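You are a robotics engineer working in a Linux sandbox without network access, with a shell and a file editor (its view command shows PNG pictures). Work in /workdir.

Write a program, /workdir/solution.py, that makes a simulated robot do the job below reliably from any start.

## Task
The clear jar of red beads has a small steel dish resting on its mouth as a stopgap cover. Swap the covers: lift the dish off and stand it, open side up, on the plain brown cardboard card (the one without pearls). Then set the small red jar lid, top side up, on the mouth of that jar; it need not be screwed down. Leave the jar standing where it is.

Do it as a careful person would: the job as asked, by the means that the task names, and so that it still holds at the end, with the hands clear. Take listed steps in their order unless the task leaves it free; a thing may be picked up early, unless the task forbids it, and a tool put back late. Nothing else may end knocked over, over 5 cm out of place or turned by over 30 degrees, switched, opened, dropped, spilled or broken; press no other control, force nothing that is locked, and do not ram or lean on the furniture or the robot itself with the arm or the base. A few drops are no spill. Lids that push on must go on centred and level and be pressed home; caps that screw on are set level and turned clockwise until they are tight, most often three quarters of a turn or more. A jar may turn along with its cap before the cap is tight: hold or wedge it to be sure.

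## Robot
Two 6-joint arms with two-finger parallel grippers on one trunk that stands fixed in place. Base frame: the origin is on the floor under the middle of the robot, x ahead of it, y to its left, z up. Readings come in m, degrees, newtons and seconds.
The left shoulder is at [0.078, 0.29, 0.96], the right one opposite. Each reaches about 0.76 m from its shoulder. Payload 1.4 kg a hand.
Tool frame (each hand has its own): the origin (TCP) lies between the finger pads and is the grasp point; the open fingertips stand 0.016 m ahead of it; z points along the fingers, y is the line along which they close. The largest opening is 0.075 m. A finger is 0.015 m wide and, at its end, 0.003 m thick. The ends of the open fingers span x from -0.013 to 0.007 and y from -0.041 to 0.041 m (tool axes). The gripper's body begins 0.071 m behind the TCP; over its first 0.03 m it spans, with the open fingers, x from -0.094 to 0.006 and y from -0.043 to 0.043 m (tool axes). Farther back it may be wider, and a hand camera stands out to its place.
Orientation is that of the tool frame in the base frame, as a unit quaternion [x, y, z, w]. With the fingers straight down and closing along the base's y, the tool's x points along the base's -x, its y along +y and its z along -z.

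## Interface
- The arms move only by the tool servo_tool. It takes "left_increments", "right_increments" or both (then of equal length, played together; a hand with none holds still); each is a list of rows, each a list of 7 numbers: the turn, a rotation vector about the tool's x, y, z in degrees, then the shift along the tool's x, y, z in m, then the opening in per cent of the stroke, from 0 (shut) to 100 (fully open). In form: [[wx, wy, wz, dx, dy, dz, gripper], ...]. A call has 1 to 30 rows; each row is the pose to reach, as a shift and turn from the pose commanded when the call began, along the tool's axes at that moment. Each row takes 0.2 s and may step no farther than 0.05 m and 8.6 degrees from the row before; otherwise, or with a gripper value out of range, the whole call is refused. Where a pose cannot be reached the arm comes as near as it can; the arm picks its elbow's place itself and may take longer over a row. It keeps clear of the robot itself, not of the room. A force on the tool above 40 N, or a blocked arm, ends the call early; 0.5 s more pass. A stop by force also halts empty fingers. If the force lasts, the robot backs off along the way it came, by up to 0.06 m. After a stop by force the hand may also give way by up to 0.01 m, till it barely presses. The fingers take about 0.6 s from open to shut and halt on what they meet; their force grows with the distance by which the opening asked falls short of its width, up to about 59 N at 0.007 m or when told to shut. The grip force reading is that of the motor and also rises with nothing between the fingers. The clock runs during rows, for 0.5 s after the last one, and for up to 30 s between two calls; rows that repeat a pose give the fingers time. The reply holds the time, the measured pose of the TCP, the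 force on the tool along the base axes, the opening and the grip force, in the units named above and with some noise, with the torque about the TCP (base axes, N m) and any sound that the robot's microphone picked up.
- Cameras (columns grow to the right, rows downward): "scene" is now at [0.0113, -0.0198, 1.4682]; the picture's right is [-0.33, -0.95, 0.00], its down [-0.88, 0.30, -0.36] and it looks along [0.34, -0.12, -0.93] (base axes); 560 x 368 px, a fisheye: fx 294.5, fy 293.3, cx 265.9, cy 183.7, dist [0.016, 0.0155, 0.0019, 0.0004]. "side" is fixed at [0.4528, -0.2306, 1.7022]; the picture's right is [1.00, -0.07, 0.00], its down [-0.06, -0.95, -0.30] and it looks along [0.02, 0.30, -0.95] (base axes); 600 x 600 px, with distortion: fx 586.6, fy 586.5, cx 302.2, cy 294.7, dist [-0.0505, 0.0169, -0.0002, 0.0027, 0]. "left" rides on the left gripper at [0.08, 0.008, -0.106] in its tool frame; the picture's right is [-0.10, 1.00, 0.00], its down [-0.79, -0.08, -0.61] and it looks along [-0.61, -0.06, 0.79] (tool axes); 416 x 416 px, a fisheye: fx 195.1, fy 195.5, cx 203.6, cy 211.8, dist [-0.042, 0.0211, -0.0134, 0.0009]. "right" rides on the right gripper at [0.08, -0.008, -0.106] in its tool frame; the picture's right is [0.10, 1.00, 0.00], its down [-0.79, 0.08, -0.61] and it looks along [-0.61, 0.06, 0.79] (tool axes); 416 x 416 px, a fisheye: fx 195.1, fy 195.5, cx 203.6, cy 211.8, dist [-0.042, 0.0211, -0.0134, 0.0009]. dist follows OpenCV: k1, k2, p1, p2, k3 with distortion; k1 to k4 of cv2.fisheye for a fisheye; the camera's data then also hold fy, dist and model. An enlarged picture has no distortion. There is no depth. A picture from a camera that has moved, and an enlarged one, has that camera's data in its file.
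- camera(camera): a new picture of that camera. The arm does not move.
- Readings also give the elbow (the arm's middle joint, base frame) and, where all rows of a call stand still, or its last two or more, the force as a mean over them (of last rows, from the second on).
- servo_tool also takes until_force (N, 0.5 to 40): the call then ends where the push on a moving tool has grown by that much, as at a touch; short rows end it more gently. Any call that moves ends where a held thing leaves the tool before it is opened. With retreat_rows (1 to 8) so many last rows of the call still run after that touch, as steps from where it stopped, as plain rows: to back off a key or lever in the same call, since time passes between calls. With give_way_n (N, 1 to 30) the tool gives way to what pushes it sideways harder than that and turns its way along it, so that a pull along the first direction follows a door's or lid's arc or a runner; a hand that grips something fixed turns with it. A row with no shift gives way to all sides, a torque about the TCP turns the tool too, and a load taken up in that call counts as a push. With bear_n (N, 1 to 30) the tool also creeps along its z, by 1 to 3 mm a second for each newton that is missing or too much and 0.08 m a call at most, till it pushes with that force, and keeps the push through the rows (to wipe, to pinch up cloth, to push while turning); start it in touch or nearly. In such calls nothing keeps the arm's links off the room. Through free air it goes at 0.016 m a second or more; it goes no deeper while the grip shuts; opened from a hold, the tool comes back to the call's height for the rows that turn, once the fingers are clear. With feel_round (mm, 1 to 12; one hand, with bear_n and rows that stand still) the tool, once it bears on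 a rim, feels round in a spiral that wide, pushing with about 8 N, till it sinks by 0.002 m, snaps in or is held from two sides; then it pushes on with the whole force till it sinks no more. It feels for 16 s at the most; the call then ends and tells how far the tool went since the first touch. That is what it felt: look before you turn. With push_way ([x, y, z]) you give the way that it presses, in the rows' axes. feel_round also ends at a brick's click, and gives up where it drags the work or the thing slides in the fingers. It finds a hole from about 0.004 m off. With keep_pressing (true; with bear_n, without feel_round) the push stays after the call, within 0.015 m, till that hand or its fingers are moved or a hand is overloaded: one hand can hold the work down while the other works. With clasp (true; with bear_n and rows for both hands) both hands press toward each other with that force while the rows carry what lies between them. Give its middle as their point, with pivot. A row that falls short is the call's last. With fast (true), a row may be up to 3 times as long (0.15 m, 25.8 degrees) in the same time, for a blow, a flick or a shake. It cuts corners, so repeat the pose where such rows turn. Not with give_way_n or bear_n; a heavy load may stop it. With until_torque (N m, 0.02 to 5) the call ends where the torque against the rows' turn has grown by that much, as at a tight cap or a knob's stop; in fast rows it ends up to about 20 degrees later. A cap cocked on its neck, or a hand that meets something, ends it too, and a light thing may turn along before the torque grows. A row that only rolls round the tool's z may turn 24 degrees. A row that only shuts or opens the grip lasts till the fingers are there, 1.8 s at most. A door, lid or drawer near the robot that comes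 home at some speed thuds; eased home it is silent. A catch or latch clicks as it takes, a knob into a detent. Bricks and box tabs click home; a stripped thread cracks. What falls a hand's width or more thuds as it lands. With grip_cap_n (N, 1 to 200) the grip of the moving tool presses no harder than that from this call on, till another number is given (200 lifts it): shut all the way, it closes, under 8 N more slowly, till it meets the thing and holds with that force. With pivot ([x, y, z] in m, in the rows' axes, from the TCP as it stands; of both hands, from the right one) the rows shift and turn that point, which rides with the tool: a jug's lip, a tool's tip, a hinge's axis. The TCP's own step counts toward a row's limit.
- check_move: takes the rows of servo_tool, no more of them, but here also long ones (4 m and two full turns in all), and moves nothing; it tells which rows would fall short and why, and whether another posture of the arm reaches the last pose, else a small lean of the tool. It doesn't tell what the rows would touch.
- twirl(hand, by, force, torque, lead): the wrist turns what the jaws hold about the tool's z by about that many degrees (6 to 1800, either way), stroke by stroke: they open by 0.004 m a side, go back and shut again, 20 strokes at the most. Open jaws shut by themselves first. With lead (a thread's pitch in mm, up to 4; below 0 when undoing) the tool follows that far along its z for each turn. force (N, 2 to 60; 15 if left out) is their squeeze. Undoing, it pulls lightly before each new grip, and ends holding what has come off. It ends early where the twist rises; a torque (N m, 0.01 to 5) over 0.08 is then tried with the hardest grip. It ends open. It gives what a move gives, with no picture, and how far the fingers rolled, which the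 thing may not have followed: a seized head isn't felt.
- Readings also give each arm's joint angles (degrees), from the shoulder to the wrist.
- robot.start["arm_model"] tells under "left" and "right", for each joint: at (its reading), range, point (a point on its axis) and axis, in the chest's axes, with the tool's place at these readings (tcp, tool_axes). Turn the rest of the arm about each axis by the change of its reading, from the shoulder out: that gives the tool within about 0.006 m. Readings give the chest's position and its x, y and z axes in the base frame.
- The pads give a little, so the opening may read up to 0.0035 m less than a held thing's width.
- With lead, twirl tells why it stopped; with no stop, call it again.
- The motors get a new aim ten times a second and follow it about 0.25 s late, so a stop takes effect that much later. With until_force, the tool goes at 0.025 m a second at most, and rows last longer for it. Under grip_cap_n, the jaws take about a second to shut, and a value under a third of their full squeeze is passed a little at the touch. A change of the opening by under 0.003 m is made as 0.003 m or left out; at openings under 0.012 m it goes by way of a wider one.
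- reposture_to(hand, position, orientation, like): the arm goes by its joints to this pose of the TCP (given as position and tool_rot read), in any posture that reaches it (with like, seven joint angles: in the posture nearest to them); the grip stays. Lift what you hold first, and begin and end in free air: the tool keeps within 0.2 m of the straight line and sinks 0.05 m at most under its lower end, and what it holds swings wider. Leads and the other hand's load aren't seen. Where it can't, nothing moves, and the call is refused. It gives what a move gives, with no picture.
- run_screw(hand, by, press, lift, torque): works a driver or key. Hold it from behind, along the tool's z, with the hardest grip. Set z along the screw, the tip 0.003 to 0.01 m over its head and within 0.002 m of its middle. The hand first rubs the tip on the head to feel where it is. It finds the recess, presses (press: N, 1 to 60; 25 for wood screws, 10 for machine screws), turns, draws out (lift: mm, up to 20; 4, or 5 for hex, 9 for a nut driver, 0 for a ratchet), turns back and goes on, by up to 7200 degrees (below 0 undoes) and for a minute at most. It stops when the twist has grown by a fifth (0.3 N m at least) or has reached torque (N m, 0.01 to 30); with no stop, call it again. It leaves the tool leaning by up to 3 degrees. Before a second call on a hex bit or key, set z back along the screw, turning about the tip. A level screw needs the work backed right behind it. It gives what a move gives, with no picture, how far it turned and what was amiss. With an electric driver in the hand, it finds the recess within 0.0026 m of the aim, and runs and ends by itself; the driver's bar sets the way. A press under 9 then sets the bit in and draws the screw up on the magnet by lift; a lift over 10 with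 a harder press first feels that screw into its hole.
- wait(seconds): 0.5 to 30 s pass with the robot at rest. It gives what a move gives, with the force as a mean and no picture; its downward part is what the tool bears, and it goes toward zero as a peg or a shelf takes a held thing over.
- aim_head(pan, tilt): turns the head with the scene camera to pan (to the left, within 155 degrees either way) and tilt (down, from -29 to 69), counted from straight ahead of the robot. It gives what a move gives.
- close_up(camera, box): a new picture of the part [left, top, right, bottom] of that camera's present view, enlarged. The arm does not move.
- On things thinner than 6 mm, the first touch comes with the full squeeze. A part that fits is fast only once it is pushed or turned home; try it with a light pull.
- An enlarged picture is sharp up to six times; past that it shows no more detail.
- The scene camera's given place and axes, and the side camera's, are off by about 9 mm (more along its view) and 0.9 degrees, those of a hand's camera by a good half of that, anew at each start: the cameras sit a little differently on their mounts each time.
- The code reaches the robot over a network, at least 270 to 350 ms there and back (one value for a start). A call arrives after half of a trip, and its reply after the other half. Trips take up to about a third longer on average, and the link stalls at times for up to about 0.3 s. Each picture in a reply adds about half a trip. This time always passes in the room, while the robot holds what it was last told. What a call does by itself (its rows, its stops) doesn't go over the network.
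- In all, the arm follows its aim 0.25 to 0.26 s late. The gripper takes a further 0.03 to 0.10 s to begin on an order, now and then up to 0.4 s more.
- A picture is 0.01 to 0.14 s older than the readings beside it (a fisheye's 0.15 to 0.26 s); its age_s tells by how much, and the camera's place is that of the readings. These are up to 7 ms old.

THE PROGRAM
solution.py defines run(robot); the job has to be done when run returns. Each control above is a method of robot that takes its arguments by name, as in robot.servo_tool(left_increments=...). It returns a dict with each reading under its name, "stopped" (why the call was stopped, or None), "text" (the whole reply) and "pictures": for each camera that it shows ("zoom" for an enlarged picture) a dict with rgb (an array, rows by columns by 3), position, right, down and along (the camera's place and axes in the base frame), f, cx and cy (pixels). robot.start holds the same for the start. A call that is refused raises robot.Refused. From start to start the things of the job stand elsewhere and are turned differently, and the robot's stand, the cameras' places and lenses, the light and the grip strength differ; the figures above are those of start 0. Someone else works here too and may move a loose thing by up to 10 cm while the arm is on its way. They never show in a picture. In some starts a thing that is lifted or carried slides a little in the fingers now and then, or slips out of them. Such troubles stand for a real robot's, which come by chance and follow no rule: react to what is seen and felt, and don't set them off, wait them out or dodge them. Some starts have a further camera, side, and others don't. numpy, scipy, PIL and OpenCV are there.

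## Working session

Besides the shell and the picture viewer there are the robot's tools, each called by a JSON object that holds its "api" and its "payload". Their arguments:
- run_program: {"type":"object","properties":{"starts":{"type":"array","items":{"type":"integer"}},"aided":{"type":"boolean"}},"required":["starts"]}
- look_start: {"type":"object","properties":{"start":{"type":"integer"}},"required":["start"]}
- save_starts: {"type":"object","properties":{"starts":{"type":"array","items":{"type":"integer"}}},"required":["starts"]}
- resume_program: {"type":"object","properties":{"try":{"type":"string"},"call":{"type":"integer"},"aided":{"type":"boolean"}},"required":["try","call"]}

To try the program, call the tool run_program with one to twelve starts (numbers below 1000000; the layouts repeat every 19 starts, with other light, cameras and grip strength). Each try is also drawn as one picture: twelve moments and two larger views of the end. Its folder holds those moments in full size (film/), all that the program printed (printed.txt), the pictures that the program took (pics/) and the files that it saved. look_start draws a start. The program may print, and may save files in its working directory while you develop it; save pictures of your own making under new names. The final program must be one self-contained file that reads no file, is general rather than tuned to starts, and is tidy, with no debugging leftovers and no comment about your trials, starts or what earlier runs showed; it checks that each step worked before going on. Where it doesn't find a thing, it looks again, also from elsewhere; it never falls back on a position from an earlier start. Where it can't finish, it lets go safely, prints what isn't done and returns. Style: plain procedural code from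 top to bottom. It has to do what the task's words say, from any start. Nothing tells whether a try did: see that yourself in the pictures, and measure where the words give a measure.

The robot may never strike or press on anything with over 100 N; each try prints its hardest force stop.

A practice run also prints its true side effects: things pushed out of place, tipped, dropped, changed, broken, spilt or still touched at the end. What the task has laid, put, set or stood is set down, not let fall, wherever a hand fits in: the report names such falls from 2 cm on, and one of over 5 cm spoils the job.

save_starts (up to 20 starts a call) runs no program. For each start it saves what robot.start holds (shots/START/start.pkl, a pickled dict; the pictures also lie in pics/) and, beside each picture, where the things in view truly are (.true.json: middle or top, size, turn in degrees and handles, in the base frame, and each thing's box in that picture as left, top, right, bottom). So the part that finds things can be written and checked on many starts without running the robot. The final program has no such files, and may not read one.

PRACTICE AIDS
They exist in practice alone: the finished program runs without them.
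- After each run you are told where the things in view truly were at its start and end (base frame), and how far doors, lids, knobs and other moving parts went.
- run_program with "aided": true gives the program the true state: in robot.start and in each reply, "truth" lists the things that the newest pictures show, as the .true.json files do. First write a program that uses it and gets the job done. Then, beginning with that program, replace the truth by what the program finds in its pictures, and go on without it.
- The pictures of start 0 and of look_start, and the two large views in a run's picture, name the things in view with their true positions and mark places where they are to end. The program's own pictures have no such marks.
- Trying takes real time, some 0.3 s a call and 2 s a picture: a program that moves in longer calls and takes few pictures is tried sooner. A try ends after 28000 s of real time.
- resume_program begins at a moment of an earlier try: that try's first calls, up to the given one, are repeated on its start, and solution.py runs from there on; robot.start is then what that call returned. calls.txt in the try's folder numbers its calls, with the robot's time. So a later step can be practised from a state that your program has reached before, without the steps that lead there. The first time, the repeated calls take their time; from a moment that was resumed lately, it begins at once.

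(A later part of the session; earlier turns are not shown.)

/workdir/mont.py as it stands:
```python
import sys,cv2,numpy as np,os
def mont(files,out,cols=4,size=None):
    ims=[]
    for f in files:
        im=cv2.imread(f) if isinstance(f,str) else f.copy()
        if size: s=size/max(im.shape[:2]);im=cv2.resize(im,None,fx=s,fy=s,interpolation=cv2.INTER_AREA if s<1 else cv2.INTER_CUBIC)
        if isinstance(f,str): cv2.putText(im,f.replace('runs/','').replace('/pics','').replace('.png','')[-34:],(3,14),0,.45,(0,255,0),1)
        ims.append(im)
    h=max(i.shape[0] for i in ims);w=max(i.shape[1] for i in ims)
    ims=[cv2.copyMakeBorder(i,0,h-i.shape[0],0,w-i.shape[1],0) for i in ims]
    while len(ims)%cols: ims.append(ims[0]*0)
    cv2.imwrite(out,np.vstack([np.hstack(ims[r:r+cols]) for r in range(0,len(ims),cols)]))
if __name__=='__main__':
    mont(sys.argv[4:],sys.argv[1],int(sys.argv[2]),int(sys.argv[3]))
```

{"api": "run_program", "payload": {"starts": [305,306,307,308,310,311,313,314,315,316,317,322]}}

```text
start 305: the program ran to its end; ended at 161 s after 116 calls; force stops 0; side effects: none; picture: runs/046_start305/film.png
truly, at the start (base frame, m): steel dish middle [0.501, -0.037, 0.865], turned 1.0 degrees; plain winding card middle [0.463, 0.166, 0.761], turned -117.0 degrees; jar lid middle [0.612, -0.18, 0.766], turned -45.0 degrees; red bead jar middle [0.501, -0.037, 0.804], turned 1.0 degrees; teal floss middle [0.382, 0.34, 0.761]; teal floss reel middle [0.308, 0.385, 0.786], turned -45.0 degrees; upper front lock middle [0.644, 0.264, 0.831], turned to -0.0 degrees (shut 0.0, open 80.0); lower front lock middle [0.638, 0.258, 0.805], turned to -0.0 degrees (shut 0.0, open 80.0); front leg section middle [0.658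, 0.281, 0.867], slid to -0.0 (shut 0.0, open 0.15); front leg foot section middle [0.654, 0.275, 0.846], slid to -0.0 (shut 0.0, open 0.15); front tripod leg middle [0.67, 0.294, 0.919], turned to -0.0 degrees (shut -1.0, open 16.0); winder spindle middle [0.29, 0.488, 0.784], turned to 0.0 degrees (shut 0.0, open 360.0); gold thread reel middle [0.539, 0.431, 0.786], turned -45.0 degrees; front leg brace middle [0.68, 0.303, 0.846], turned to 0.0 degrees (shut -2.0, open 60.0); gold thread middle [0.55, 0.428, 0.76]; tilt lock knob middle [0.687, 0.336, 1.096], turned to 0.0 degrees (shut 0.0, open 120.0)
truly, at the end (base frame, m): steel dish middle [0.464, 0.17, 0.779], turned 39.0 degrees; plain winding card middle [0.463, 0.166, 0.761], turned -117.0 degrees; jar lid middle [0.5, -0.036, 0.848], turned -29.0 degrees; red bead jar middle [0.5, -0.036, 0.804], turned 1.0 degrees; teal floss reel middle [0.308, 0.385, 0.786], turned -45.0 degrees; winder spindle middle [0.29, 0.488, 0.784], turned to 0.0 degrees (shut 0.0, open 360.0); winder crank middle [0.231, 0.547, 0.781], turned to 0.0 degrees (shut 0.0, open 360.0); teal floss middle [0.382, 0.34, 0.761]; thimble middle [0.343, 0.612, 0.771], turned -45.0 degrees; teaspoon middle [0.378, 0.675, 0.767], turned -33.0 degrees; gold thread reel middle [0.539, 0.431, 0.786], turned -45.0 degrees; gold thread middle [0.55, 0.428, 0.76]
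truly, parts that move: upper front lock turns from 0 (shut) to 80 (open) degrees: -0 at the start, -0 to -0 on the way, -0 at the end; lower front lock turns from 0 (shut) to 80 (open) degrees: -0 at the start, -0 to -0 on the way, -0 at the end; front leg section slides from 0 (shut) to 150 (open) mm: -0 at the start, -0 to -0 on the way, -0 at the end; front leg foot section slides from 0 (shut) to 150 (open) mm: -0 at the start, -0 to -0 on the way, -0 at the end; front tripod leg turns from -1 (shut) to 16 (open) degrees: -0 at the start, -0 to -0 on the way, -0 at the end; winder spindle turns from 0 (shut) to 360 (open) degrees: 0 at the start, 0 to 0 on the way, 0 at the end; front leg brace turns from -2 (shut) to 60 (open) degrees: 0 at the start, 0 to 0 on the way, 0 at the end; tilt lock knob turns from 0 (shut) to 120 (open) degrees: 0 at the start, 0 to 0 on the way, 0 at the end
Done: the dish stands on the card and the lid sits on the jar.

start 306: the program ran to its end; ended at 139 s after 112 calls; force stops 0; side effects: none; picture: runs/046_start306/film.png
truly, at the start (base frame, m): steel dish middle [0.363, 0.011, 0.865], turned -10.0 degrees; plain winding card middle [0.327, 0.157, 0.761], turned -139.0 degrees; jar lid middle [0.572, -0.148, 0.766], turned -45.0 degrees; red bead jar middle [0.363, 0.011, 0.804], turned -11.0 degrees; upper front lock middle [0.537, 0.3, 0.831], turned to -0.0 degrees (shut 0.0, open 80.0); front leg section middle [0.552, 0.316, 0.867], slid to -0.0 (shut 0.0, open 0.15); lower front lock middle [0.532, 0.294, 0.805], turned to -0.0 degrees (shut 0.0, open 80.0); front leg foot section middle [0.548, 0.31, 0.846], slid to -0.0 (shut 0.0, open 0.15); front tripod leg middle [0.564, 0.329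, 0.919], turned to -0.0 degrees (shut -1.0, open 16.0); teal floss middle [0.276, 0.376, 0.761]; front leg brace middle [0.574, 0.338, 0.846], turned to 0.0 degrees (shut -2.0, open 60.0); teal floss reel middle [0.202, 0.421, 0.786], turned -45.0 degrees; glass bowl middle [0.619, 0.21, 0.784], turned -45.0 degrees; tripod middle [0.601, 0.368, 0.951], turned -45.0 degrees; tilt lock knob middle [0.581, 0.371, 1.096], turned to 0.0 degrees (shut 0.0, open 120.0); tassel floss middle [0.632, 0.071, 0.763]
truly, at the end (base frame, m): steel dish middle [0.325, 0.159, 0.779], turned 8.0 degrees; plain winding card middle [0.327, 0.157, 0.761], turned -139.0 degrees; jar lid middle [0.363, 0.011, 0.848], turned -16.0 degrees; red bead jar middle [0.363, 0.011, 0.804], turned -10.0 degrees; teal floss reel middle [0.202, 0.421, 0.786], turned -45.0 degrees; winder spindle middle [0.184, 0.523, 0.784], turned to 0.0 degrees (shut 0.0, open 360.0); teal floss middle [0.276, 0.376, 0.761]; turn counter pointer middle [0.227, 0.56, 0.778], turned to 0.0 degrees (shut 0.0, open 360.0); winder crank middle [0.125, 0.582, 0.781], turned to 0.0 degrees (shut 0.0, open 360.0); gold thread reel middle [0.432, 0.466, 0.786], turned -45.0 degrees; thimble middle [0.237, 0.647, 0.771], turned -45.0 degrees; gold thread middle [0.443, 0.464, 0.76]; front tripod leg middle [0.564, 0.329, 0.919], turned to -0.0 degrees (shut -1.0, open 16.0); tilt lock knob middle [0.581, 0.371, 1.096], turned to 0.0 degrees (shut 0.0, open 120.0); front leg section middle [0.552, 0.316, 0.867], slid to -0.0 (shut 0.0, open 0.15); left tripod leg middle [0.586, 0.423, 0.919], turned to -0.0 degrees (shut -1.0, open 16.0)
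truly, parts that move: upper front lock turns from 0 (shut) to 80 (open) degrees: -0 at the start, -0 to -0 on the way, -0 at the end; front leg section slides from 0 (shut) to 150 (open) mm: -0 at the start, -0 to -0 on the way, -0 at the end; lower front lock turns from 0 (shut) to 80 (open) degrees: -0 at the start, -0 to -0 on the way, -0 at the end; front leg foot section slides from 0 (shut) to 150 (open) mm: -0 at the start, -0 to -0 on the way, -0 at the end; front tripod leg turns from -1 (shut) to 16 (open) degrees: -0 at the start, -0 to -0 on the way, -0 at the end; front leg brace turns from -2 (shut) to 60 (open) degrees: 0 at the start, 0 to 0 on the way, 0 at the end; tilt lock knob turns from 0 (shut) to 120 (open) degrees: 0 at the start, 0 to 0 on the way, 0 at the end; winder spindle turns from 0 (shut) to 360 (open) degrees: 0 at the start, 0 to 0 on the way, 0 at the end
Done: the dish stands on the card and the lid sits on the jar.

start 307: the program ran to its end; ended at 140 s after 114 calls; force stops 0; side effects: none; picture: runs/046_start307/film.png
truly, at the start (base frame, m): steel dish middle [0.481, 0.058, 0.865], turned 177.0 degrees; plain winding card middle [0.26, 0.068, 0.761], turned 126.0 degrees; jar lid middle [0.544, -0.12, 0.766], turned -45.0 degrees; red bead jar middle [0.481, 0.058, 0.804], turned 177.0 degrees; teal floss middle [0.311, 0.34, 0.761]; teal floss reel middle [0.237, 0.385, 0.786], turned -45.0 degrees; upper front lock middle [0.573, 0.264, 0.831], turned to -0.0 degrees (shut 0.0, open 80.0); front leg section middle [0.587, 0.281, 0.867], slid to -0.0 (shut 0.0, open 0.15); front leg foot section middle [0.583, 0.275, 0.846], slid to -0.0 (shut 0.0, open 0.15); lower front lock middle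 [0.567, 0.258, 0.805], turned to -0.0 degrees (shut 0.0, open 80.0); front tripod leg middle [0.6, 0.294, 0.919], turned to -0.0 degrees (shut -1.0, open 16.0); gold thread reel middle [0.468, 0.431, 0.786], turned -45.0 degrees; winder spindle middle [0.219, 0.488, 0.784], turned to 0.0 degrees (shut 0.0, open 360.0); tilt lock knob middle [0.616, 0.336, 1.096], turned to 0.0 degrees (shut 0.0, open 120.0); tripod middle [0.636, 0.332, 0.951], turned -45.0 degrees; gold thread middle [0.479, 0.428, 0.76]
truly, at the end (base frame, m): steel dish middle [0.26, 0.072, 0.779], turned 159.0 degrees; plain winding card middle [0.26, 0.068, 0.761], turned 126.0 degrees; jar lid middle [0.481, 0.058, 0.848], turned -26.0 degrees; red bead jar middle [0.481, 0.058, 0.804], turned 177.0 degrees; teal floss reel middle [0.237, 0.385, 0.786], turned -45.0 degrees; winder spindle middle [0.219, 0.488, 0.784], turned to 0.0 degrees (shut 0.0, open 360.0); winder crank middle [0.16, 0.547, 0.781], turned to 0.0 degrees (shut 0.0, open 360.0); teal floss middle [0.311, 0.34, 0.761]; thimble middle [0.272, 0.612, 0.771], turned -45.0 degrees; gold thread reel middle [0.468, 0.431, 0.786], turned -45.0 degrees; gold thread middle [0.479, 0.428, 0.76]; teaspoon middle [0.308, 0.675, 0.767], turned -33.0 degrees; tilt lock knob middle [0.616, 0.336, 1.096], turned to 0.0 degrees (shut 0.0, open 120.0); front tripod leg middle [0.6, 0.294, 0.919], turned to -0.0 degrees (shut -1.0, open 16.0); left tripod leg middle [0.622, 0.388, 0.919], turned to -0.0 degrees (shut -1.0, open 16.0); front leg section middle [0.587, 0.281, 0.867], slid to -0.0 (shut 0.0, open 0.15)
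truly, parts that move: upper front lock turns from 0 (shut) to 80 (open) degrees: -0 at the start, -0 to -0 on the way, -0 at the end; front leg section slides from 0 (shut) to 150 (open) mm: -0 at the start, -0 to -0 on the way, -0 at the end; front leg foot section slides from 0 (shut) to 150 (open) mm: -0 at the start, -0 to -0 on the way, -0 at the end; lower front lock turns from 0 (shut) to 80 (open) degrees: -0 at the start, -0 to -0 on the way, -0 at the end; front tripod leg turns from -1 (shut) to 16 (open) degrees: -0 at the start, -0 to -0 on the way, -0 at the end; winder spindle turns from 0 (shut) to 360 (open) degrees: 0 at the start, 0 to 0 on the way, 0 at the end; tilt lock knob turns from 0 (shut) to 120 (open) degrees: 0 at the start, 0 to 0 on the way, 0 at the end; winder crank turns from 0 (shut) to 360 (open) degrees: 0 at the start, 0 to 0 on the way, 0 at the end
Done: the dish stands on the card and the lid sits on the jar.

start 308: the program ran to its end; ended at 148 s after 114 calls; force stops 0; side effects: none; picture: runs/046_start308/film.png
truly, at the start (base frame, m): steel dish middle [0.412, 0.019, 0.865], turned -130.0 degrees; plain winding card middle [0.364, 0.2, 0.761], turned 32.0 degrees; jar lid middle [0.569, -0.145, 0.766], turned -45.0 degrees; red bead jar middle [0.412, 0.019, 0.804], turned -130.0 degrees; teal floss middle [0.276, 0.376, 0.761]; teal floss reel middle [0.201, 0.421, 0.786], turned -45.0 degrees; upper front lock middle [0.537, 0.3, 0.831], turned to -0.0 degrees (shut 0.0, open 80.0); front tripod leg middle [0.564, 0.329, 0.919], turned to -0.0 degrees (shut -1.0, open 16.0); front leg section middle [0.552, 0.316, 0.867], slid to -0.0 (shut 0.0, open 0.15); front leg foot section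 middle [0.547, 0.311, 0.846], slid to -0.0 (shut 0.0, open 0.15); lower front lock middle [0.532, 0.294, 0.805], turned to -0.0 degrees (shut 0.0, open 80.0); tilt lock knob middle [0.581, 0.371, 1.096], turned to 0.0 degrees (shut 0.0, open 120.0); front leg brace middle [0.574, 0.339, 0.846], turned to 0.0 degrees (shut -2.0, open 60.0); tripod middle [0.601, 0.368, 0.951], turned -45.0 degrees; pan head middle [0.603, 0.37, 1.083], turned to -0.0 degrees (shut 0.0, open 90.0); tassel floss middle [0.632, 0.071, 0.763]
truly, at the end (base frame, m): steel dish middle [0.363, 0.203, 0.779], turned -107.0 degrees; plain winding card middle [0.364, 0.2, 0.761], turned 32.0 degrees; jar lid middle [0.413, 0.018, 0.848], turned -19.0 degrees; red bead jar middle [0.413, 0.018, 0.804], turned -129.0 degrees; teal floss reel middle [0.201, 0.421, 0.786], turned -45.0 degrees; winder spindle middle [0.184, 0.523, 0.784], turned to 0.0 degrees (shut 0.0, open 360.0); teal floss middle [0.276, 0.376, 0.761]; winder crank middle [0.125, 0.582, 0.781], turned to 0.0 degrees (shut 0.0, open 360.0); gold thread reel middle [0.432, 0.467, 0.786], turned -45.0 degrees; thimble middle [0.237, 0.647, 0.771], turned -45.0 degrees; gold thread middle [0.443, 0.464, 0.76]; tilt lock knob middle [0.581, 0.371, 1.096], turned to 0.0 degrees (shut 0.0, open 120.0); front tripod leg middle [0.564, 0.329, 0.919], turned to -0.0 degrees (shut -1.0, open 16.0); front leg section middle [0.552, 0.316, 0.867], slid to -0.0 (shut 0.0, open 0.15); left tripod leg middle [0.586, 0.424, 0.919], turned to -0.0 degrees (shut -1.0, open 16.0); tripod middle [0.601, 0.368, 0.951], turned -45.0 degrees
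truly, parts that move: upper front lock turns from 0 (shut) to 80 (open) degrees: -0 at the start, -0 to -0 on the way, -0 at the end; front tripod leg turns from -1 (shut) to 16 (open) degrees: -0 at the start, -0 to -0 on the way, -0 at the end; front leg section slides from 0 (shut) to 150 (open) mm: -0 at the start, -0 to -0 on the way, -0 at the end; front leg foot section slides from 0 (shut) to 150 (open) mm: -0 at the start, -0 to -0 on the way, -0 at the end; lower front lock turns from 0 (shut) to 80 (open) degrees: -0 at the start, -0 to -0 on the way, -0 at the end; tilt lock knob turns from 0 (shut) to 120 (open) degrees: 0 at the start, 0 to 0 on the way, 0 at the end; front leg brace turns from -2 (shut) to 60 (open) degrees: 0 at the start, 0 to 0 on the way, 0 at the end; pan head turns from 0 (shut) to 90 (open) degrees: -0 at the start, -0 to -0 on the way, -0 at the end
Done: the dish stands on the card and the lid sits on the jar.

start 310: the program ran to its end; ended at 144 s after 113 calls; force stops 0; side effects: none; picture: runs/046_start310/film.png
truly, at the start (base frame, m): steel dish middle [0.419, 0.065, 0.865], turned 128.0 degrees; plain winding card middle [0.25, 0.274, 0.761], turned 37.0 degrees; jar lid middle [0.566, -0.013, 0.766], turned -45.0 degrees; red bead jar middle [0.419, 0.065, 0.804], turned 128.0 degrees; upper front lock middle [0.537, 0.371, 0.831], turned to -0.0 degrees (shut 0.0, open 80.0); front leg section middle [0.552, 0.387, 0.867], slid to -0.0 (shut 0.0, open 0.15); front tripod leg middle [0.564, 0.4, 0.919], turned to -0.0 degrees (shut -1.0, open 16.0); front leg foot section middle [0.547, 0.381, 0.846], slid to -0.0 (shut 0.0, open 0.15); lower front lock middle [0.532, 0.365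, 0.805], turned to -0.0 degrees (shut 0.0, open 80.0); teal floss middle [0.276, 0.447, 0.761]; tripod middle [0.601, 0.439, 0.951], turned -45.0 degrees; teal floss reel middle [0.201, 0.492, 0.786], turned -45.0 degrees; tilt lock knob middle [0.581, 0.442, 1.096], turned to 0.0 degrees (shut 0.0, open 120.0); glass bowl middle [0.619, 0.281, 0.784], turned -45.0 degrees; pan head middle [0.603, 0.441, 1.083], turned to -0.0 degrees (shut 0.0, open 90.0); brace collar middle [0.603, 0.441, 0.843], slid to 0.0 (shut 0.0, open 0.045)
truly, at the end (base frame, m): steel dish middle [0.25, 0.277, 0.779], turned 128.0 degrees; plain winding card middle [0.25, 0.274, 0.761], turned 37.0 degrees; jar lid middle [0.418, 0.064, 0.848], turned -28.0 degrees; red bead jar middle [0.418, 0.064, 0.804], turned 128.0 degrees; teal floss reel middle [0.201, 0.492, 0.786], turned -45.0 degrees; teal floss middle [0.276, 0.447, 0.761]; winder spindle middle [0.184, 0.594, 0.784], turned to 0.0 degrees (shut 0.0, open 360.0); turn counter pointer middle [0.227, 0.63, 0.778], turned to 0.0 degrees (shut 0.0, open 360.0); gold thread reel middle [0.432, 0.537, 0.786], turned -45.0 degrees; winder crank middle [0.125, 0.653, 0.781], turned to 0.0 degrees (shut 0.0, open 360.0); front tripod leg middle [0.564, 0.4, 0.919], turned to -0.0 degrees (shut -1.0, open 16.0); tilt lock knob middle [0.581, 0.442, 1.096], turned to 0.0 degrees (shut 0.0, open 120.0); gold thread middle [0.443, 0.534, 0.76]; front leg foot section middle [0.547, 0.381, 0.846], slid to -0.0 (shut 0.0, open 0.15); tripod middle [0.601, 0.439, 0.951], turned -45.0 degrees; pan head middle [0.603, 0.441, 1.083], turned to -0.0 degrees (shut 0.0, open 90.0)
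truly, parts that move: upper front lock turns from 0 (shut) to 80 (open) degrees: -0 at the start, -0 to -0 on the way, -0 at the end; front leg section slides from 0 (shut) to 150 (open) mm: -0 at the start, -0 to -0 on the way, -0 at the end; front tripod leg turns from -1 (shut) to 16 (open) degrees: -0 at the start, -0 to -0 on the way, -0 at the end; front leg foot section slides from 0 (shut) to 150 (open) mm: -0 at the start, -0 to -0 on the way, -0 at the end; lower front lock turns from 0 (shut) to 80 (open) degrees: -0 at the start, -0 to -0 on the way, -0 at the end; tilt lock knob turns from 0 (shut) to 120 (open) degrees: 0 at the start, 0 to 0 on the way, 0 at the end; pan head turns from 0 (shut) to 90 (open) degrees: -0 at the start, -0 to -0 on the way, -0 at the end; brace collar slides from 0 (shut) to 45 (open) mm: 0 at the start, 0 to 0 on the way, 0 at the end
Done: the dish stands on the card and the lid sits on the jar.

start 311: the program ran to its end; ended at 149 s after 111 calls; force stops 0; side effects: none; picture: runs/046_start311/film.png
truly, at the start (base frame, m): steel dish middle [0.51, -0.084, 0.865], turned -18.0 degrees; plain winding card middle [0.275, 0.186, 0.761], turned -143.0 degrees; jar lid middle [0.526, -0.195, 0.766], turned -45.0 degrees; red bead jar middle [0.51, -0.084, 0.804], turned -18.0 degrees; teal floss middle [0.311, 0.34, 0.761]; teal floss reel middle [0.237, 0.385, 0.786], turned -45.0 degrees; upper front lock middle [0.573, 0.264, 0.831], turned to -0.0 degrees (shut 0.0, open 80.0); lower front lock middle [0.567, 0.258, 0.805], turned to -0.0 degrees (shut 0.0, open 80.0); front leg foot section middle [0.583, 0.275, 0.846], slid to -0.0 (shut 0.0, open 0.15); front leg section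 middle [0.587, 0.281, 0.867], slid to -0.0 (shut 0.0, open 0.15); front tripod leg middle [0.6, 0.294, 0.919], turned to -0.0 degrees (shut -1.0, open 16.0); front leg brace middle [0.609, 0.303, 0.846], turned to 0.0 degrees (shut -2.0, open 60.0)
truly, at the end (base frame, m): steel dish middle [0.275, 0.185, 0.779], turned 10.0 degrees; plain winding card middle [0.275, 0.186, 0.761], turned -143.0 degrees; jar lid middle [0.508, -0.084, 0.848], turned -74.0 degrees; red bead jar middle [0.508, -0.084, 0.804], turned -19.0 degrees; teal floss reel middle [0.237, 0.385, 0.786], turned -45.0 degrees; winder spindle middle [0.219, 0.488, 0.784], turned to 0.0 degrees (shut 0.0, open 360.0); winder crank middle [0.16, 0.547, 0.781], turned to 0.0 degrees (shut 0.0, open 360.0); teal floss middle [0.311, 0.34, 0.761]; thimble middle [0.272, 0.612, 0.771], turned -45.0 degrees; gold thread reel middle [0.468, 0.431, 0.786], turned -45.0 degrees; teaspoon middle [0.308, 0.675, 0.767], turned -33.0 degrees; gold thread middle [0.479, 0.428, 0.76]; tilt lock knob middle [0.616, 0.336, 1.096], turned to 0.0 degrees (shut 0.0, open 120.0); front tripod leg middle [0.6, 0.294, 0.919], turned to -0.0 degrees (shut -1.0, open 16.0); left tripod leg middle [0.622, 0.388, 0.919], turned to -0.0 degrees (shut -1.0, open 16.0); front leg section middle [0.587, 0.281, 0.867], slid to -0.0 (shut 0.0, open 0.15)
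truly, parts that move: upper front lock turns from 0 (shut) to 80 (open) degrees: -0 at the start, -0 to -0 on the way, -0 at the end; lower front lock turns from 0 (shut) to 80 (open) degrees: -0 at the start, -0 to -0 on the way, -0 at the end; front leg foot section slides from 0 (shut) to 150 (open) mm: -0 at the start, -0 to -0 on the way, -0 at the end; front leg section slides from 0 (shut) to 150 (open) mm: -0 at the start, -0 to -0 on the way, -0 at the end; front tripod leg turns from -1 (shut) to 16 (open) degrees: -0 at the start, -0 to -0 on the way, -0 at the end; front leg brace turns from -2 (shut) to 60 (open) degrees: 0 at the start, 0 to 0 on the way, 0 at the end; winder spindle turns from 0 (shut) to 360 (open) degrees: 0 at the start, 0 to 0 on the way, 0 at the end; winder crank turns from 0 (shut) to 360 (open) degrees: 0 at the start, 0 to 0 on the way, 0 at the end
Done: the dish stands on the card and the lid sits on the jar.

start 313: the program ran to its end; ended at 152 s after 116 calls; force stops 0; side effects: none; picture: runs/046_start313/film.png
truly, at the start (base frame, m): steel dish middle [0.486, 0.075, 0.865], turned -153.0 degrees; plain winding card middle [0.354, 0.137, 0.761], turned 64.0 degrees; jar lid middle [0.596, -0.054, 0.766], turned -45.0 degrees; red bead jar middle [0.486, 0.075, 0.804], turned -153.0 degrees; teal floss middle [0.311, 0.411, 0.761]; teal floss reel middle [0.237, 0.456, 0.786], turned -45.0 degrees; front tripod leg middle [0.6, 0.365, 0.919], turned to -0.0 degrees (shut -1.0, open 16.0); upper front lock middle [0.573, 0.335, 0.831], turned to -0.0 degrees (shut 0.0, open 80.0); front leg section middle [0.587, 0.352, 0.867], slid to -0.0 (shut 0.0, open 0.15); front leg foot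 section middle [0.583, 0.346, 0.846], slid to -0.0 (shut 0.0, open 0.15); lower front lock middle [0.567, 0.329, 0.805], turned to -0.0 degrees (shut 0.0, open 80.0); tilt lock knob middle [0.616, 0.407, 1.096], turned to 0.0 degrees (shut 0.0, open 120.0); front leg brace middle [0.609, 0.374, 0.846], turned to 0.0 degrees (shut -2.0, open 60.0); tripod middle [0.636, 0.403, 0.951], turned -45.0 degrees; pan head middle [0.638, 0.405, 1.083], turned to -0.0 degrees (shut 0.0, open 90.0); gold thread reel middle [0.468, 0.502, 0.786], turned -45.0 degrees
truly, at the end (base frame, m): steel dish middle [0.351, 0.14, 0.779], turned -164.0 degrees; plain winding card middle [0.354, 0.137, 0.761], turned 64.0 degrees; jar lid middle [0.486, 0.075, 0.848], turned -30.0 degrees; red bead jar middle [0.486, 0.075, 0.804], turned -154.0 degrees; teal floss reel middle [0.237, 0.456, 0.786], turned -45.0 degrees; winder spindle middle [0.219, 0.559, 0.784], turned to 0.0 degrees (shut 0.0, open 360.0); teal floss middle [0.311, 0.411, 0.761]; winder crank middle [0.16, 0.618, 0.781], turned to 0.0 degrees (shut 0.0, open 360.0); gold thread reel middle [0.468, 0.502, 0.786], turned -45.0 degrees; thimble middle [0.272, 0.682, 0.771], turned -45.0 degrees; gold thread middle [0.479, 0.499, 0.76]; front tripod leg middle [0.6, 0.365, 0.919], turned to -0.0 degrees (shut -1.0, open 16.0); tilt lock knob middle [0.616, 0.407, 1.096], turned to 0.0 degrees (shut 0.0, open 120.0); front leg section middle [0.587, 0.352, 0.867], slid to -0.0 (shut 0.0, open 0.15); front leg foot section middle [0.583, 0.346, 0.846], slid to -0.0 (shut 0.0, open 0.15); upper front lock middle [0.573, 0.335, 0.831], turned to -0.0 degrees (shut 0.0, open 80.0)
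truly, parts that move: front tripod leg turns from -1 (shut) to 16 (open) degrees: -0 at the start, -0 to -0 on the way, -0 at the end; upper front lock turns from 0 (shut) to 80 (open) degrees: -0 at the start, -0 to -0 on the way, -0 at the end; front leg section slides from 0 (shut) to 150 (open) mm: -0 at the start, -0 to -0 on the way, -0 at the end; front leg foot section slides from 0 (shut) to 150 (open) mm: -0 at the start, -0 to -0 on the way, -0 at the end; lower front lock turns from 0 (shut) to 80 (open) degrees: -0 at the start, -0 to -0 on the way, -0 at the end; tilt lock knob turns from 0 (shut) to 120 (open) degrees: 0 at the start, 0 to 0 on the way, 0 at the end; front leg brace turns from -2 (shut) to 60 (open) degrees: 0 at the start, 0 to 0 on the way, 0 at the end; pan head turns from 0 (shut) to 90 (open) degrees: -0 at the start, -0 to -0 on the way, -0 at the end
Done: the dish stands on the card and the lid sits on the jar.

start 314: the program ran to its end; ended at 164 s after 106 calls; force stops 0; side effects: none; picture: runs/046_start314/film.png
truly, at the start (base frame, m): steel dish middle [0.569, 0.119, 0.865], turned -90.0 degrees; plain winding card middle [0.298, 0.321, 0.761], turned -178.0 degrees; jar lid middle [0.646, -0.009, 0.766], turned -45.0 degrees; red bead jar middle [0.569, 0.119, 0.804], turned -90.0 degrees; teal floss middle [0.347, 0.517, 0.761]; teal floss reel middle [0.272, 0.562, 0.786], turned -45.0 degrees; upper front lock middle [0.608, 0.441, 0.831], turned to -0.0 degrees (shut 0.0, open 80.0); front tripod leg middle [0.635, 0.471, 0.919], turned to -0.0 degrees (shut -1.0, open 16.0); lower front lock middle [0.603, 0.435, 0.805], turned to -0.0 degrees (shut 0.0, open 80.0); front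 leg foot section middle [0.618, 0.452, 0.846], slid to -0.0 (shut 0.0, open 0.15); tilt lock knob middle [0.652, 0.513, 1.096], turned to 0.0 degrees (shut 0.0, open 120.0); front leg brace middle [0.644, 0.48, 0.846], turned to 0.0 degrees (shut -2.0, open 60.0)
truly, at the end (base frame, m): steel dish middle [0.295, 0.32, 0.779], turned -36.0 degrees; plain winding card middle [0.298, 0.321, 0.761], turned -178.0 degrees; jar lid middle [0.57, 0.118, 0.848], turned -32.0 degrees; red bead jar middle [0.57, 0.118, 0.804], turned -90.0 degrees; teal floss reel middle [0.272, 0.562, 0.786], turned -45.0 degrees; teal floss middle [0.347, 0.517, 0.761]; winder spindle middle [0.255, 0.665, 0.784], turned to 0.0 degrees (shut 0.0, open 360.0); winder crank middle [0.196, 0.724, 0.781], turned to 0.0 degrees (shut 0.0, open 360.0); gold thread reel middle [0.503, 0.608, 0.786], turned -45.0 degrees; front tripod leg middle [0.635, 0.471, 0.919], turned to -0.0 degrees (shut -1.0, open 16.0); upper front lock middle [0.608, 0.441, 0.831], turned to -0.0 degrees (shut 0.0, open 80.0); gold thread middle [0.514, 0.605, 0.76]; lower front lock middle [0.603, 0.435, 0.805], turned to -0.0 degrees (shut 0.0, open 80.0); tilt lock knob middle [0.652, 0.513, 1.096], turned to 0.0 degrees (shut 0.0, open 120.0)
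truly, parts that move: upper front lock turns from 0 (shut) to 80 (open) degrees: -0 at the start, -0 to -0 on the way, -0 at the end; front tripod leg turns from -1 (shut) to 16 (open) degrees: -0 at the start, -0 to -0 on the way, -0 at the end; lower front lock turns from 0 (shut) to 80 (open) degrees: -0 at the start, -0 to -0 on the way, -0 at the end; front leg foot section slides from 0 (shut) to 150 (open) mm: -0 at the start, -0 to -0 on the way, -0 at the end; tilt lock knob turns from 0 (shut) to 120 (open) degrees: 0 at the start, 0 to 0 on the way, 0 at the end; front leg brace turns from -2 (shut) to 60 (open) degrees: 0 at the start, 0 to 0 on the way, 0 at the end; winder spindle turns from 0 (shut) to 360 (open) degrees: 0 at the start, 0 to 0 on the way, 0 at the end; winder crank turns from 0 (shut) to 360 (open) degrees: 0 at the start, 0 to 0 on the way, 0 at the end
Done: the dish stands on the card and the lid sits on the jar.

start 315: the program ran to its end; ended at 145 s after 117 calls; force stops 0; side effects: none; picture: runs/046_start315/film.png
truly, at the start (base frame, m): steel dish middle [0.399, 0.034, 0.865], turned 63.0 degrees; plain winding card middle [0.333, 0.182, 0.761], turned -151.0 degrees; jar lid middle [0.56, -0.136, 0.766], turned -45.0 degrees; red bead jar middle [0.399, 0.034, 0.804], turned 63.0 degrees; upper front lock middle [0.537, 0.3, 0.831], turned to -0.0 degrees (shut 0.0, open 80.0); lower front lock middle [0.532, 0.294, 0.805], turned to -0.0 degrees (shut 0.0, open 80.0); front leg section middle [0.552, 0.316, 0.867], slid to -0.0 (shut 0.0, open 0.15); teal floss middle [0.276, 0.376, 0.761]; front leg foot section middle [0.547, 0.311, 0.846], slid to -0.0 (shut 0.0, open 0.15);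 front tripod leg middle [0.564, 0.329, 0.919], turned to -0.0 degrees (shut -1.0, open 16.0); teal floss reel middle [0.201, 0.421, 0.786], turned -45.0 degrees; front leg brace middle [0.574, 0.339, 0.846], turned to 0.0 degrees (shut -2.0, open 60.0); glass bowl middle [0.619, 0.211, 0.784], turned -45.0 degrees; tripod middle [0.601, 0.368, 0.951], turned -45.0 degrees; tilt lock knob middle [0.581, 0.371, 1.096], turned to 0.0 degrees (shut 0.0, open 120.0); tassel floss middle [0.632, 0.071, 0.763]
truly, at the end (base frame, m): steel dish middle [0.333, 0.183, 0.779], turned 84.0 degrees; plain winding card middle [0.333, 0.182, 0.761], turned -151.0 degrees; jar lid middle [0.397, 0.034, 0.848], turned -16.0 degrees; red bead jar middle [0.397, 0.034, 0.804], turned 62.0 degrees; teal floss reel middle [0.201, 0.421, 0.786], turned -45.0 degrees; winder spindle middle [0.184, 0.523, 0.784], turned to 0.0 degrees (shut 0.0, open 360.0); teal floss middle [0.276, 0.376, 0.761]; turn counter pointer middle [0.227, 0.56, 0.778], turned to 0.0 degrees (shut 0.0, open 360.0); winder crank middle [0.125, 0.582, 0.781], turned to 0.0 degrees (shut 0.0, open 360.0); gold thread reel middle [0.432, 0.467, 0.786], turned -45.0 degrees; thimble middle [0.237, 0.647, 0.771], turned -45.0 degrees; gold thread middle [0.443, 0.464, 0.76]; tilt lock knob middle [0.581, 0.371, 1.096], turned to 0.0 degrees (shut 0.0, open 120.0); front tripod leg middle [0.564, 0.329, 0.919], turned to -0.0 degrees (shut -1.0, open 16.0); teaspoon middle [0.272, 0.711, 0.767], turned -33.0 degrees; left tripod leg middle [0.586, 0.424, 0.919], turned to -0.0 degrees (shut -1.0, open 16.0)
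truly, parts that move: upper front lock turns from 0 (shut) to 80 (open) degrees: -0 at the start, -0 to -0 on the way, -0 at the end; lower front lock turns from 0 (shut) to 80 (open) degrees: -0 at the start, -0 to -0 on the way, -0 at the end; front leg section slides from 0 (shut) to 150 (open) mm: -0 at the start, -0 to -0 on the way, -0 at the end; front leg foot section slides from 0 (shut) to 150 (open) mm: -0 at the start, -0 to -0 on the way, -0 at the end; front tripod leg turns from -1 (shut) to 16 (open) degrees: -0 at the start, -0 to -0 on the way, -0 at the end; front leg brace turns from -2 (shut) to 60 (open) degrees: 0 at the start, 0 to 0 on the way, 0 at the end; tilt lock knob turns from 0 (shut) to 120 (open) degrees: 0 at the start, 0 to 0 on the way, 0 at the end; winder spindle turns from 0 (shut) to 360 (open) degrees: 0 at the start, 0 to 0 on the way, 0 at the end
Done: the dish stands on the card and the lid sits on the jar.

start 316: the program ran to its end; ended at 175 s after 123 calls; force stops 0; side effects: none; picture: runs/046_start316/film.png
truly, at the start (base frame, m): steel dish middle [0.465, -0.04, 0.865], turned 28.0 degrees; plain winding card middle [0.412, 0.281, 0.761], turned -121.0 degrees; jar lid middle [0.551, -0.056, 0.766], turned -45.0 degrees; red bead jar middle [0.465, -0.04, 0.804], turned 28.0 degrees; teal floss middle [0.311, 0.411, 0.761]; teal floss reel middle [0.237, 0.456, 0.786], turned -45.0 degrees; upper front lock middle [0.573, 0.335, 0.831], turned to -0.0 degrees (shut 0.0, open 80.0); lower front lock middle [0.567, 0.329, 0.805], turned to -0.0 degrees (shut 0.0, open 80.0); front leg section middle [0.587, 0.352, 0.867], slid to -0.0 (shut 0.0, open 0.15); front leg foot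 section middle [0.583, 0.346, 0.846], slid to -0.0 (shut 0.0, open 0.15); front tripod leg middle [0.6, 0.365, 0.919], turned to -0.0 degrees (shut -1.0, open 16.0); front leg brace middle [0.609, 0.374, 0.846], turned to 0.0 degrees (shut -2.0, open 60.0); floss strand middle [0.65, 0.13, 0.76]; glass bowl middle [0.655, 0.246, 0.784], turned -45.0 degrees; tripod middle [0.636, 0.403, 0.951], turned -45.0 degrees; tilt lock knob middle [0.616, 0.407, 1.096], turned to 0.0 degrees (shut 0.0, open 120.0)
truly, at the end (base frame, m): steel dish middle [0.415, 0.281, 0.779], turned 58.0 degrees; plain winding card middle [0.412, 0.281, 0.761], turned -121.0 degrees; jar lid middle [0.465, -0.039, 0.848], turned -44.0 degrees; red bead jar middle [0.465, -0.039, 0.804], turned 29.0 degrees; teal floss reel middle [0.237, 0.456, 0.786], turned -45.0 degrees; teal floss middle [0.311, 0.411, 0.761]; winder spindle middle [0.219, 0.559, 0.784], turned to 0.0 degrees (shut 0.0, open 360.0); winder crank middle [0.16, 0.618, 0.781], turned to 0.0 degrees (shut 0.0, open 360.0); gold thread reel middle [0.468, 0.502, 0.786], turned -45.0 degrees; thimble middle [0.272, 0.682, 0.771], turned -45.0 degrees; gold thread middle [0.479, 0.499, 0.76]; front tripod leg middle [0.6, 0.365, 0.919], turned to -0.0 degrees (shut -1.0, open 16.0); tilt lock knob middle [0.616, 0.407, 1.096], turned to 0.0 degrees (shut 0.0, open 120.0); front leg section middle [0.587, 0.352, 0.867], slid to -0.0 (shut 0.0, open 0.15); upper front lock middle [0.573, 0.335, 0.831], turned to -0.0 degrees (shut 0.0, open 80.0); front leg foot section middle [0.583, 0.346, 0.846], slid to -0.0 (shut 0.0, open 0.15)
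truly, parts that move: upper front lock turns from 0 (shut) to 80 (open) degrees: -0 at the start, -0 to -0 on the way, -0 at the end; lower front lock turns from 0 (shut) to 80 (open) degrees: -0 at the start, -0 to -0 on the way, -0 at the end; front leg section slides from 0 (shut) to 150 (open) mm: -0 at the start, -0 to -0 on the way, -0 at the end; front leg foot section slides from 0 (shut) to 150 (open) mm: -0 at the start, -0 to -0 on the way, -0 at the end; front tripod leg turns from -1 (shut) to 16 (open) degrees: -0 at the start, -0 to -0 on the way, -0 at the end; front leg brace turns from -2 (shut) to 60 (open) degrees: 0 at the start, 0 to 0 on the way, 0 at the end; tilt lock knob turns from 0 (shut) to 120 (open) degrees: 0 at the start, 0 to 0 on the way, 0 at the end; winder spindle turns from 0 (shut) to 360 (open) degrees: 0 at the start, 0 to 0 on the way, 0 at the end
Done: the dish stands on the card and the lid sits on the jar.

start 317: the program ran to its end; ended at 174 s after 115 calls; force stops 0; side effects: none; picture: runs/046_start317/film.png
truly, at the start (base frame, m): steel dish middle [0.654, 0.031, 0.865], turned -100.0 degrees; plain winding card middle [0.52, 0.148, 0.761], turned 132.0 degrees; jar lid middle [0.6, -0.149, 0.766], turned -90.0 degrees; red bead jar middle [0.654, 0.031, 0.804], turned -100.0 degrees
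truly, at the end (base frame, m): steel dish middle [0.523, 0.148, 0.779], turned -122.0 degrees; plain winding card middle [0.52, 0.148, 0.761], turned 132.0 degrees; jar lid middle [0.656, 0.032, 0.848], turned -77.0 degrees; red bead jar middle [0.656, 0.032, 0.804], turned -99.0 degrees
Done: the dish stands on the card and the lid sits on the jar.

start 322: the program ran to its end; ended at 144 s after 113 calls; force stops 0; side effects: none; picture: runs/046_start322/film.png
truly, at the start (base frame, m): steel dish middle [0.577, 0.184, 0.865], turned 16.0 degrees; plain winding card middle [0.344, 0.163, 0.761], turned 177.0 degrees; jar lid middle [0.628, 0.048, 0.766], turned -45.0 degrees; red bead jar middle [0.577, 0.184, 0.804], turned 16.0 degrees; teal floss middle [0.346, 0.517, 0.761]; teal floss reel middle [0.272, 0.562, 0.786], turned -45.0 degrees; upper front lock middle [0.608, 0.441, 0.831], turned to -0.0 degrees (shut 0.0, open 80.0); lower front lock middle [0.602, 0.435, 0.805], turned to -0.0 degrees (shut 0.0, open 80.0); front leg foot section middle [0.618, 0.452, 0.846], slid to -0.0 (shut 0.0, open 0.15); front leg section middle [0.623, 0.458, 0.867], slid to -0.0 (shut 0.0, open 0.15); front tripod leg middle [0.635, 0.471, 0.919], turned to -0.0 degrees (shut -1.0, open 16.0); front leg brace middle [0.644, 0.48, 0.846], turned to 0.0 degrees (shut -2.0, open 60.0); glass bowl middle [0.69, 0.352, 0.784], turned -45.0 degrees; tassel floss middle [0.702, 0.212, 0.763]; tassel floss middle [0.703, 0.211, 0.761]; tassel floss middle [0.705, 0.213, 0.763]
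truly, at the end (base frame, m): steel dish middle [0.347, 0.164, 0.779], turned -6.0 degrees; plain winding card middle [0.344, 0.163, 0.761], turned 177.0 degrees; jar lid middle [0.576, 0.184, 0.848], turned -43.0 degrees; red bead jar middle [0.576, 0.184, 0.804], turned 16.0 degrees; teal floss reel middle [0.272, 0.562, 0.786], turned -45.0 degrees; teal floss middle [0.346, 0.517, 0.761]; winder spindle middle [0.254, 0.665, 0.784], turned to 0.0 degrees (shut 0.0, open 360.0); winder crank middle [0.195, 0.724, 0.781], turned to 0.0 degrees (shut 0.0, open 360.0); gold thread reel middle [0.503, 0.608, 0.786], turned -45.0 degrees; front tripod leg middle [0.635, 0.471, 0.919], turned to -0.0 degrees (shut -1.0, open 16.0); front leg section middle [0.623, 0.458, 0.867], slid to -0.0 (shut 0.0, open 0.15); upper front lock middle [0.608, 0.441, 0.831], turned to -0.0 degrees (shut 0.0, open 80.0); gold thread middle [0.514, 0.605, 0.76]; front leg foot section middle [0.618, 0.452, 0.846], slid to -0.0 (shut 0.0, open 0.15); lower front lock middle [0.602, 0.435, 0.805], turned to -0.0 degrees (shut 0.0, open 80.0); tilt lock knob middle [0.652, 0.513, 1.096], turned to 0.0 degrees (shut 0.0, open 120.0)
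truly, parts that move: upper front lock turns from 0 (shut) to 80 (open) degrees: -0 at the start, -0 to -0 on the way, -0 at the end; lower front lock turns from 0 (shut) to 80 (open) degrees: -0 at the start, -0 to -0 on the way, -0 at the end; front leg foot section slides from 0 (shut) to 150 (open) mm: -0 at the start, -0 to -0 on the way, -0 at the end; front leg section slides from 0 (shut) to 150 (open) mm: -0 at the start, -0 to -0 on the way, -0 at the end; front tripod leg turns from -1 (shut) to 16 (open) degrees: -0 at the start, -0 to -0 on the way, -0 at the end; front leg brace turns from -2 (shut) to 60 (open) degrees: 0 at the start, 0 to 0 on the way, 0 at the end; winder spindle turns from 0 (shut) to 360 (open) degrees: 0 at the start, 0 to 0 on the way, 0 at the end; winder crank turns from 0 (shut) to 360 (open) degrees: 0 at the start, 0 to 0 on the way, 0 at the end
Done: the dish stands on the card and the lid sits on the jar.
```

```bash
cd /workdir && python - <<'E'
import glob,cv2
from mont import mont
ims=[]
for r in sorted(glob.glob('runs/046_*')):
    z=sorted(glob.glob(r+'/pics/*_zoom.png'));sc=sorted(glob.glob(r+'/pics/*_scene.png'))[-1]
    wide=[f for f in z if f>sc][0]
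    for f in (wide,z[-1]):
        im=cv2.imread(f);im=cv2.resize(im,(250,250),interpolation=cv2.INTER_AREA);cv2.putText(im,r[-3:],(3,16),0,.6,(0,255,0),2);ims.append(im)
mont(ims,'/tmp/m.png',6)
E
cmp solution.py runs/046_start322/solution.py && echo "solution.py is the tested file"
```

```text
solution.py is the tested file
```

View /tmp/m.png

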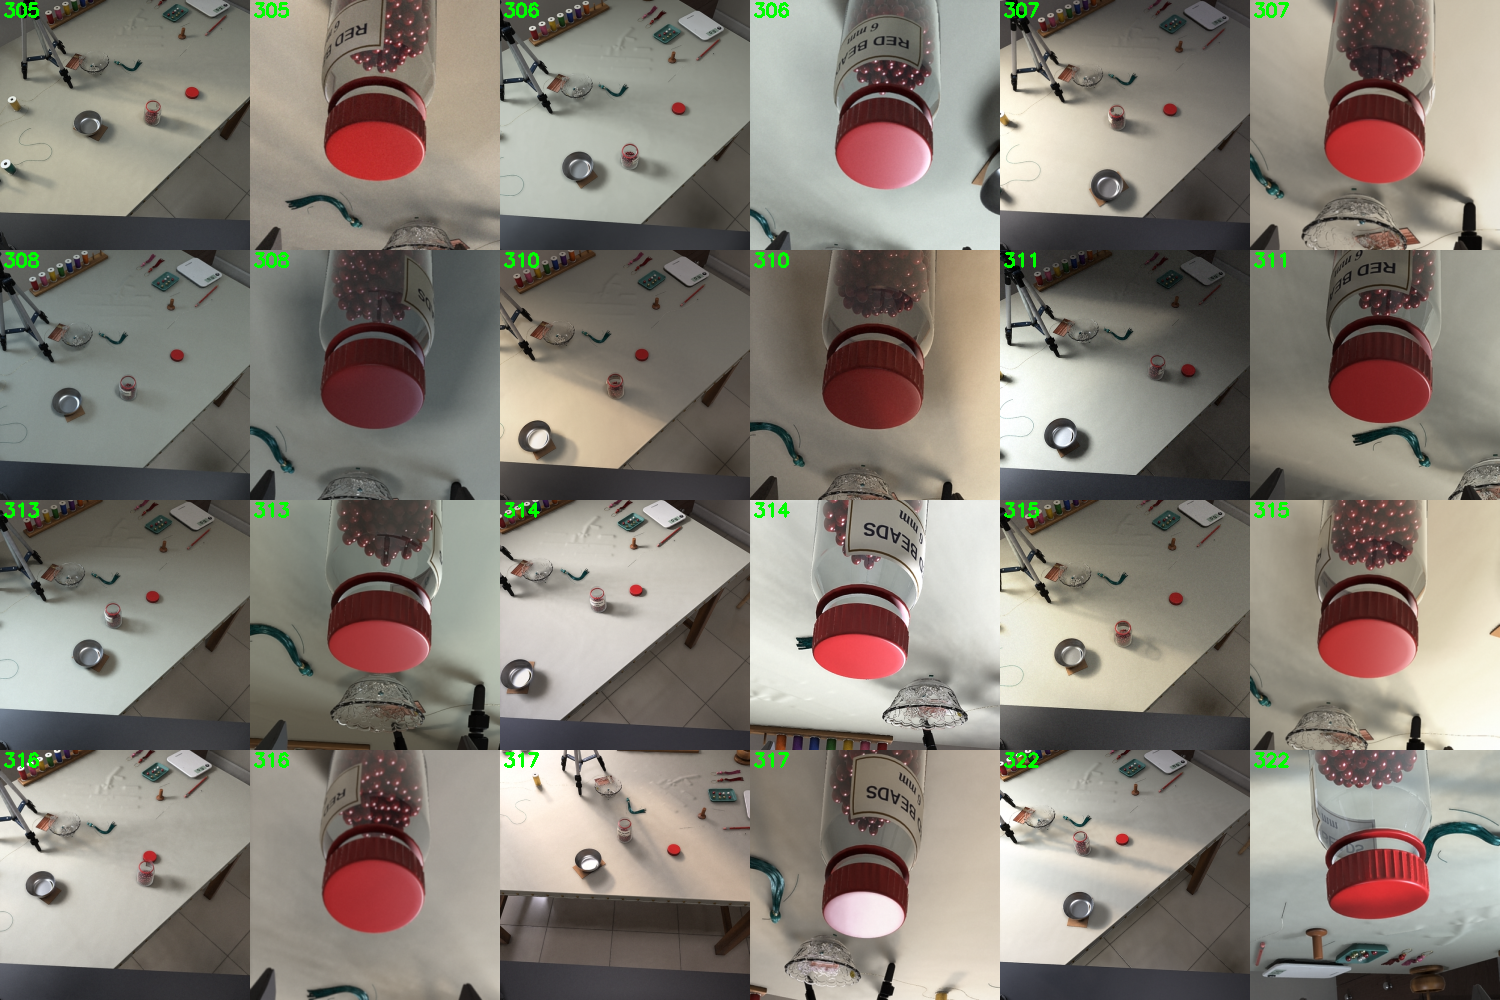

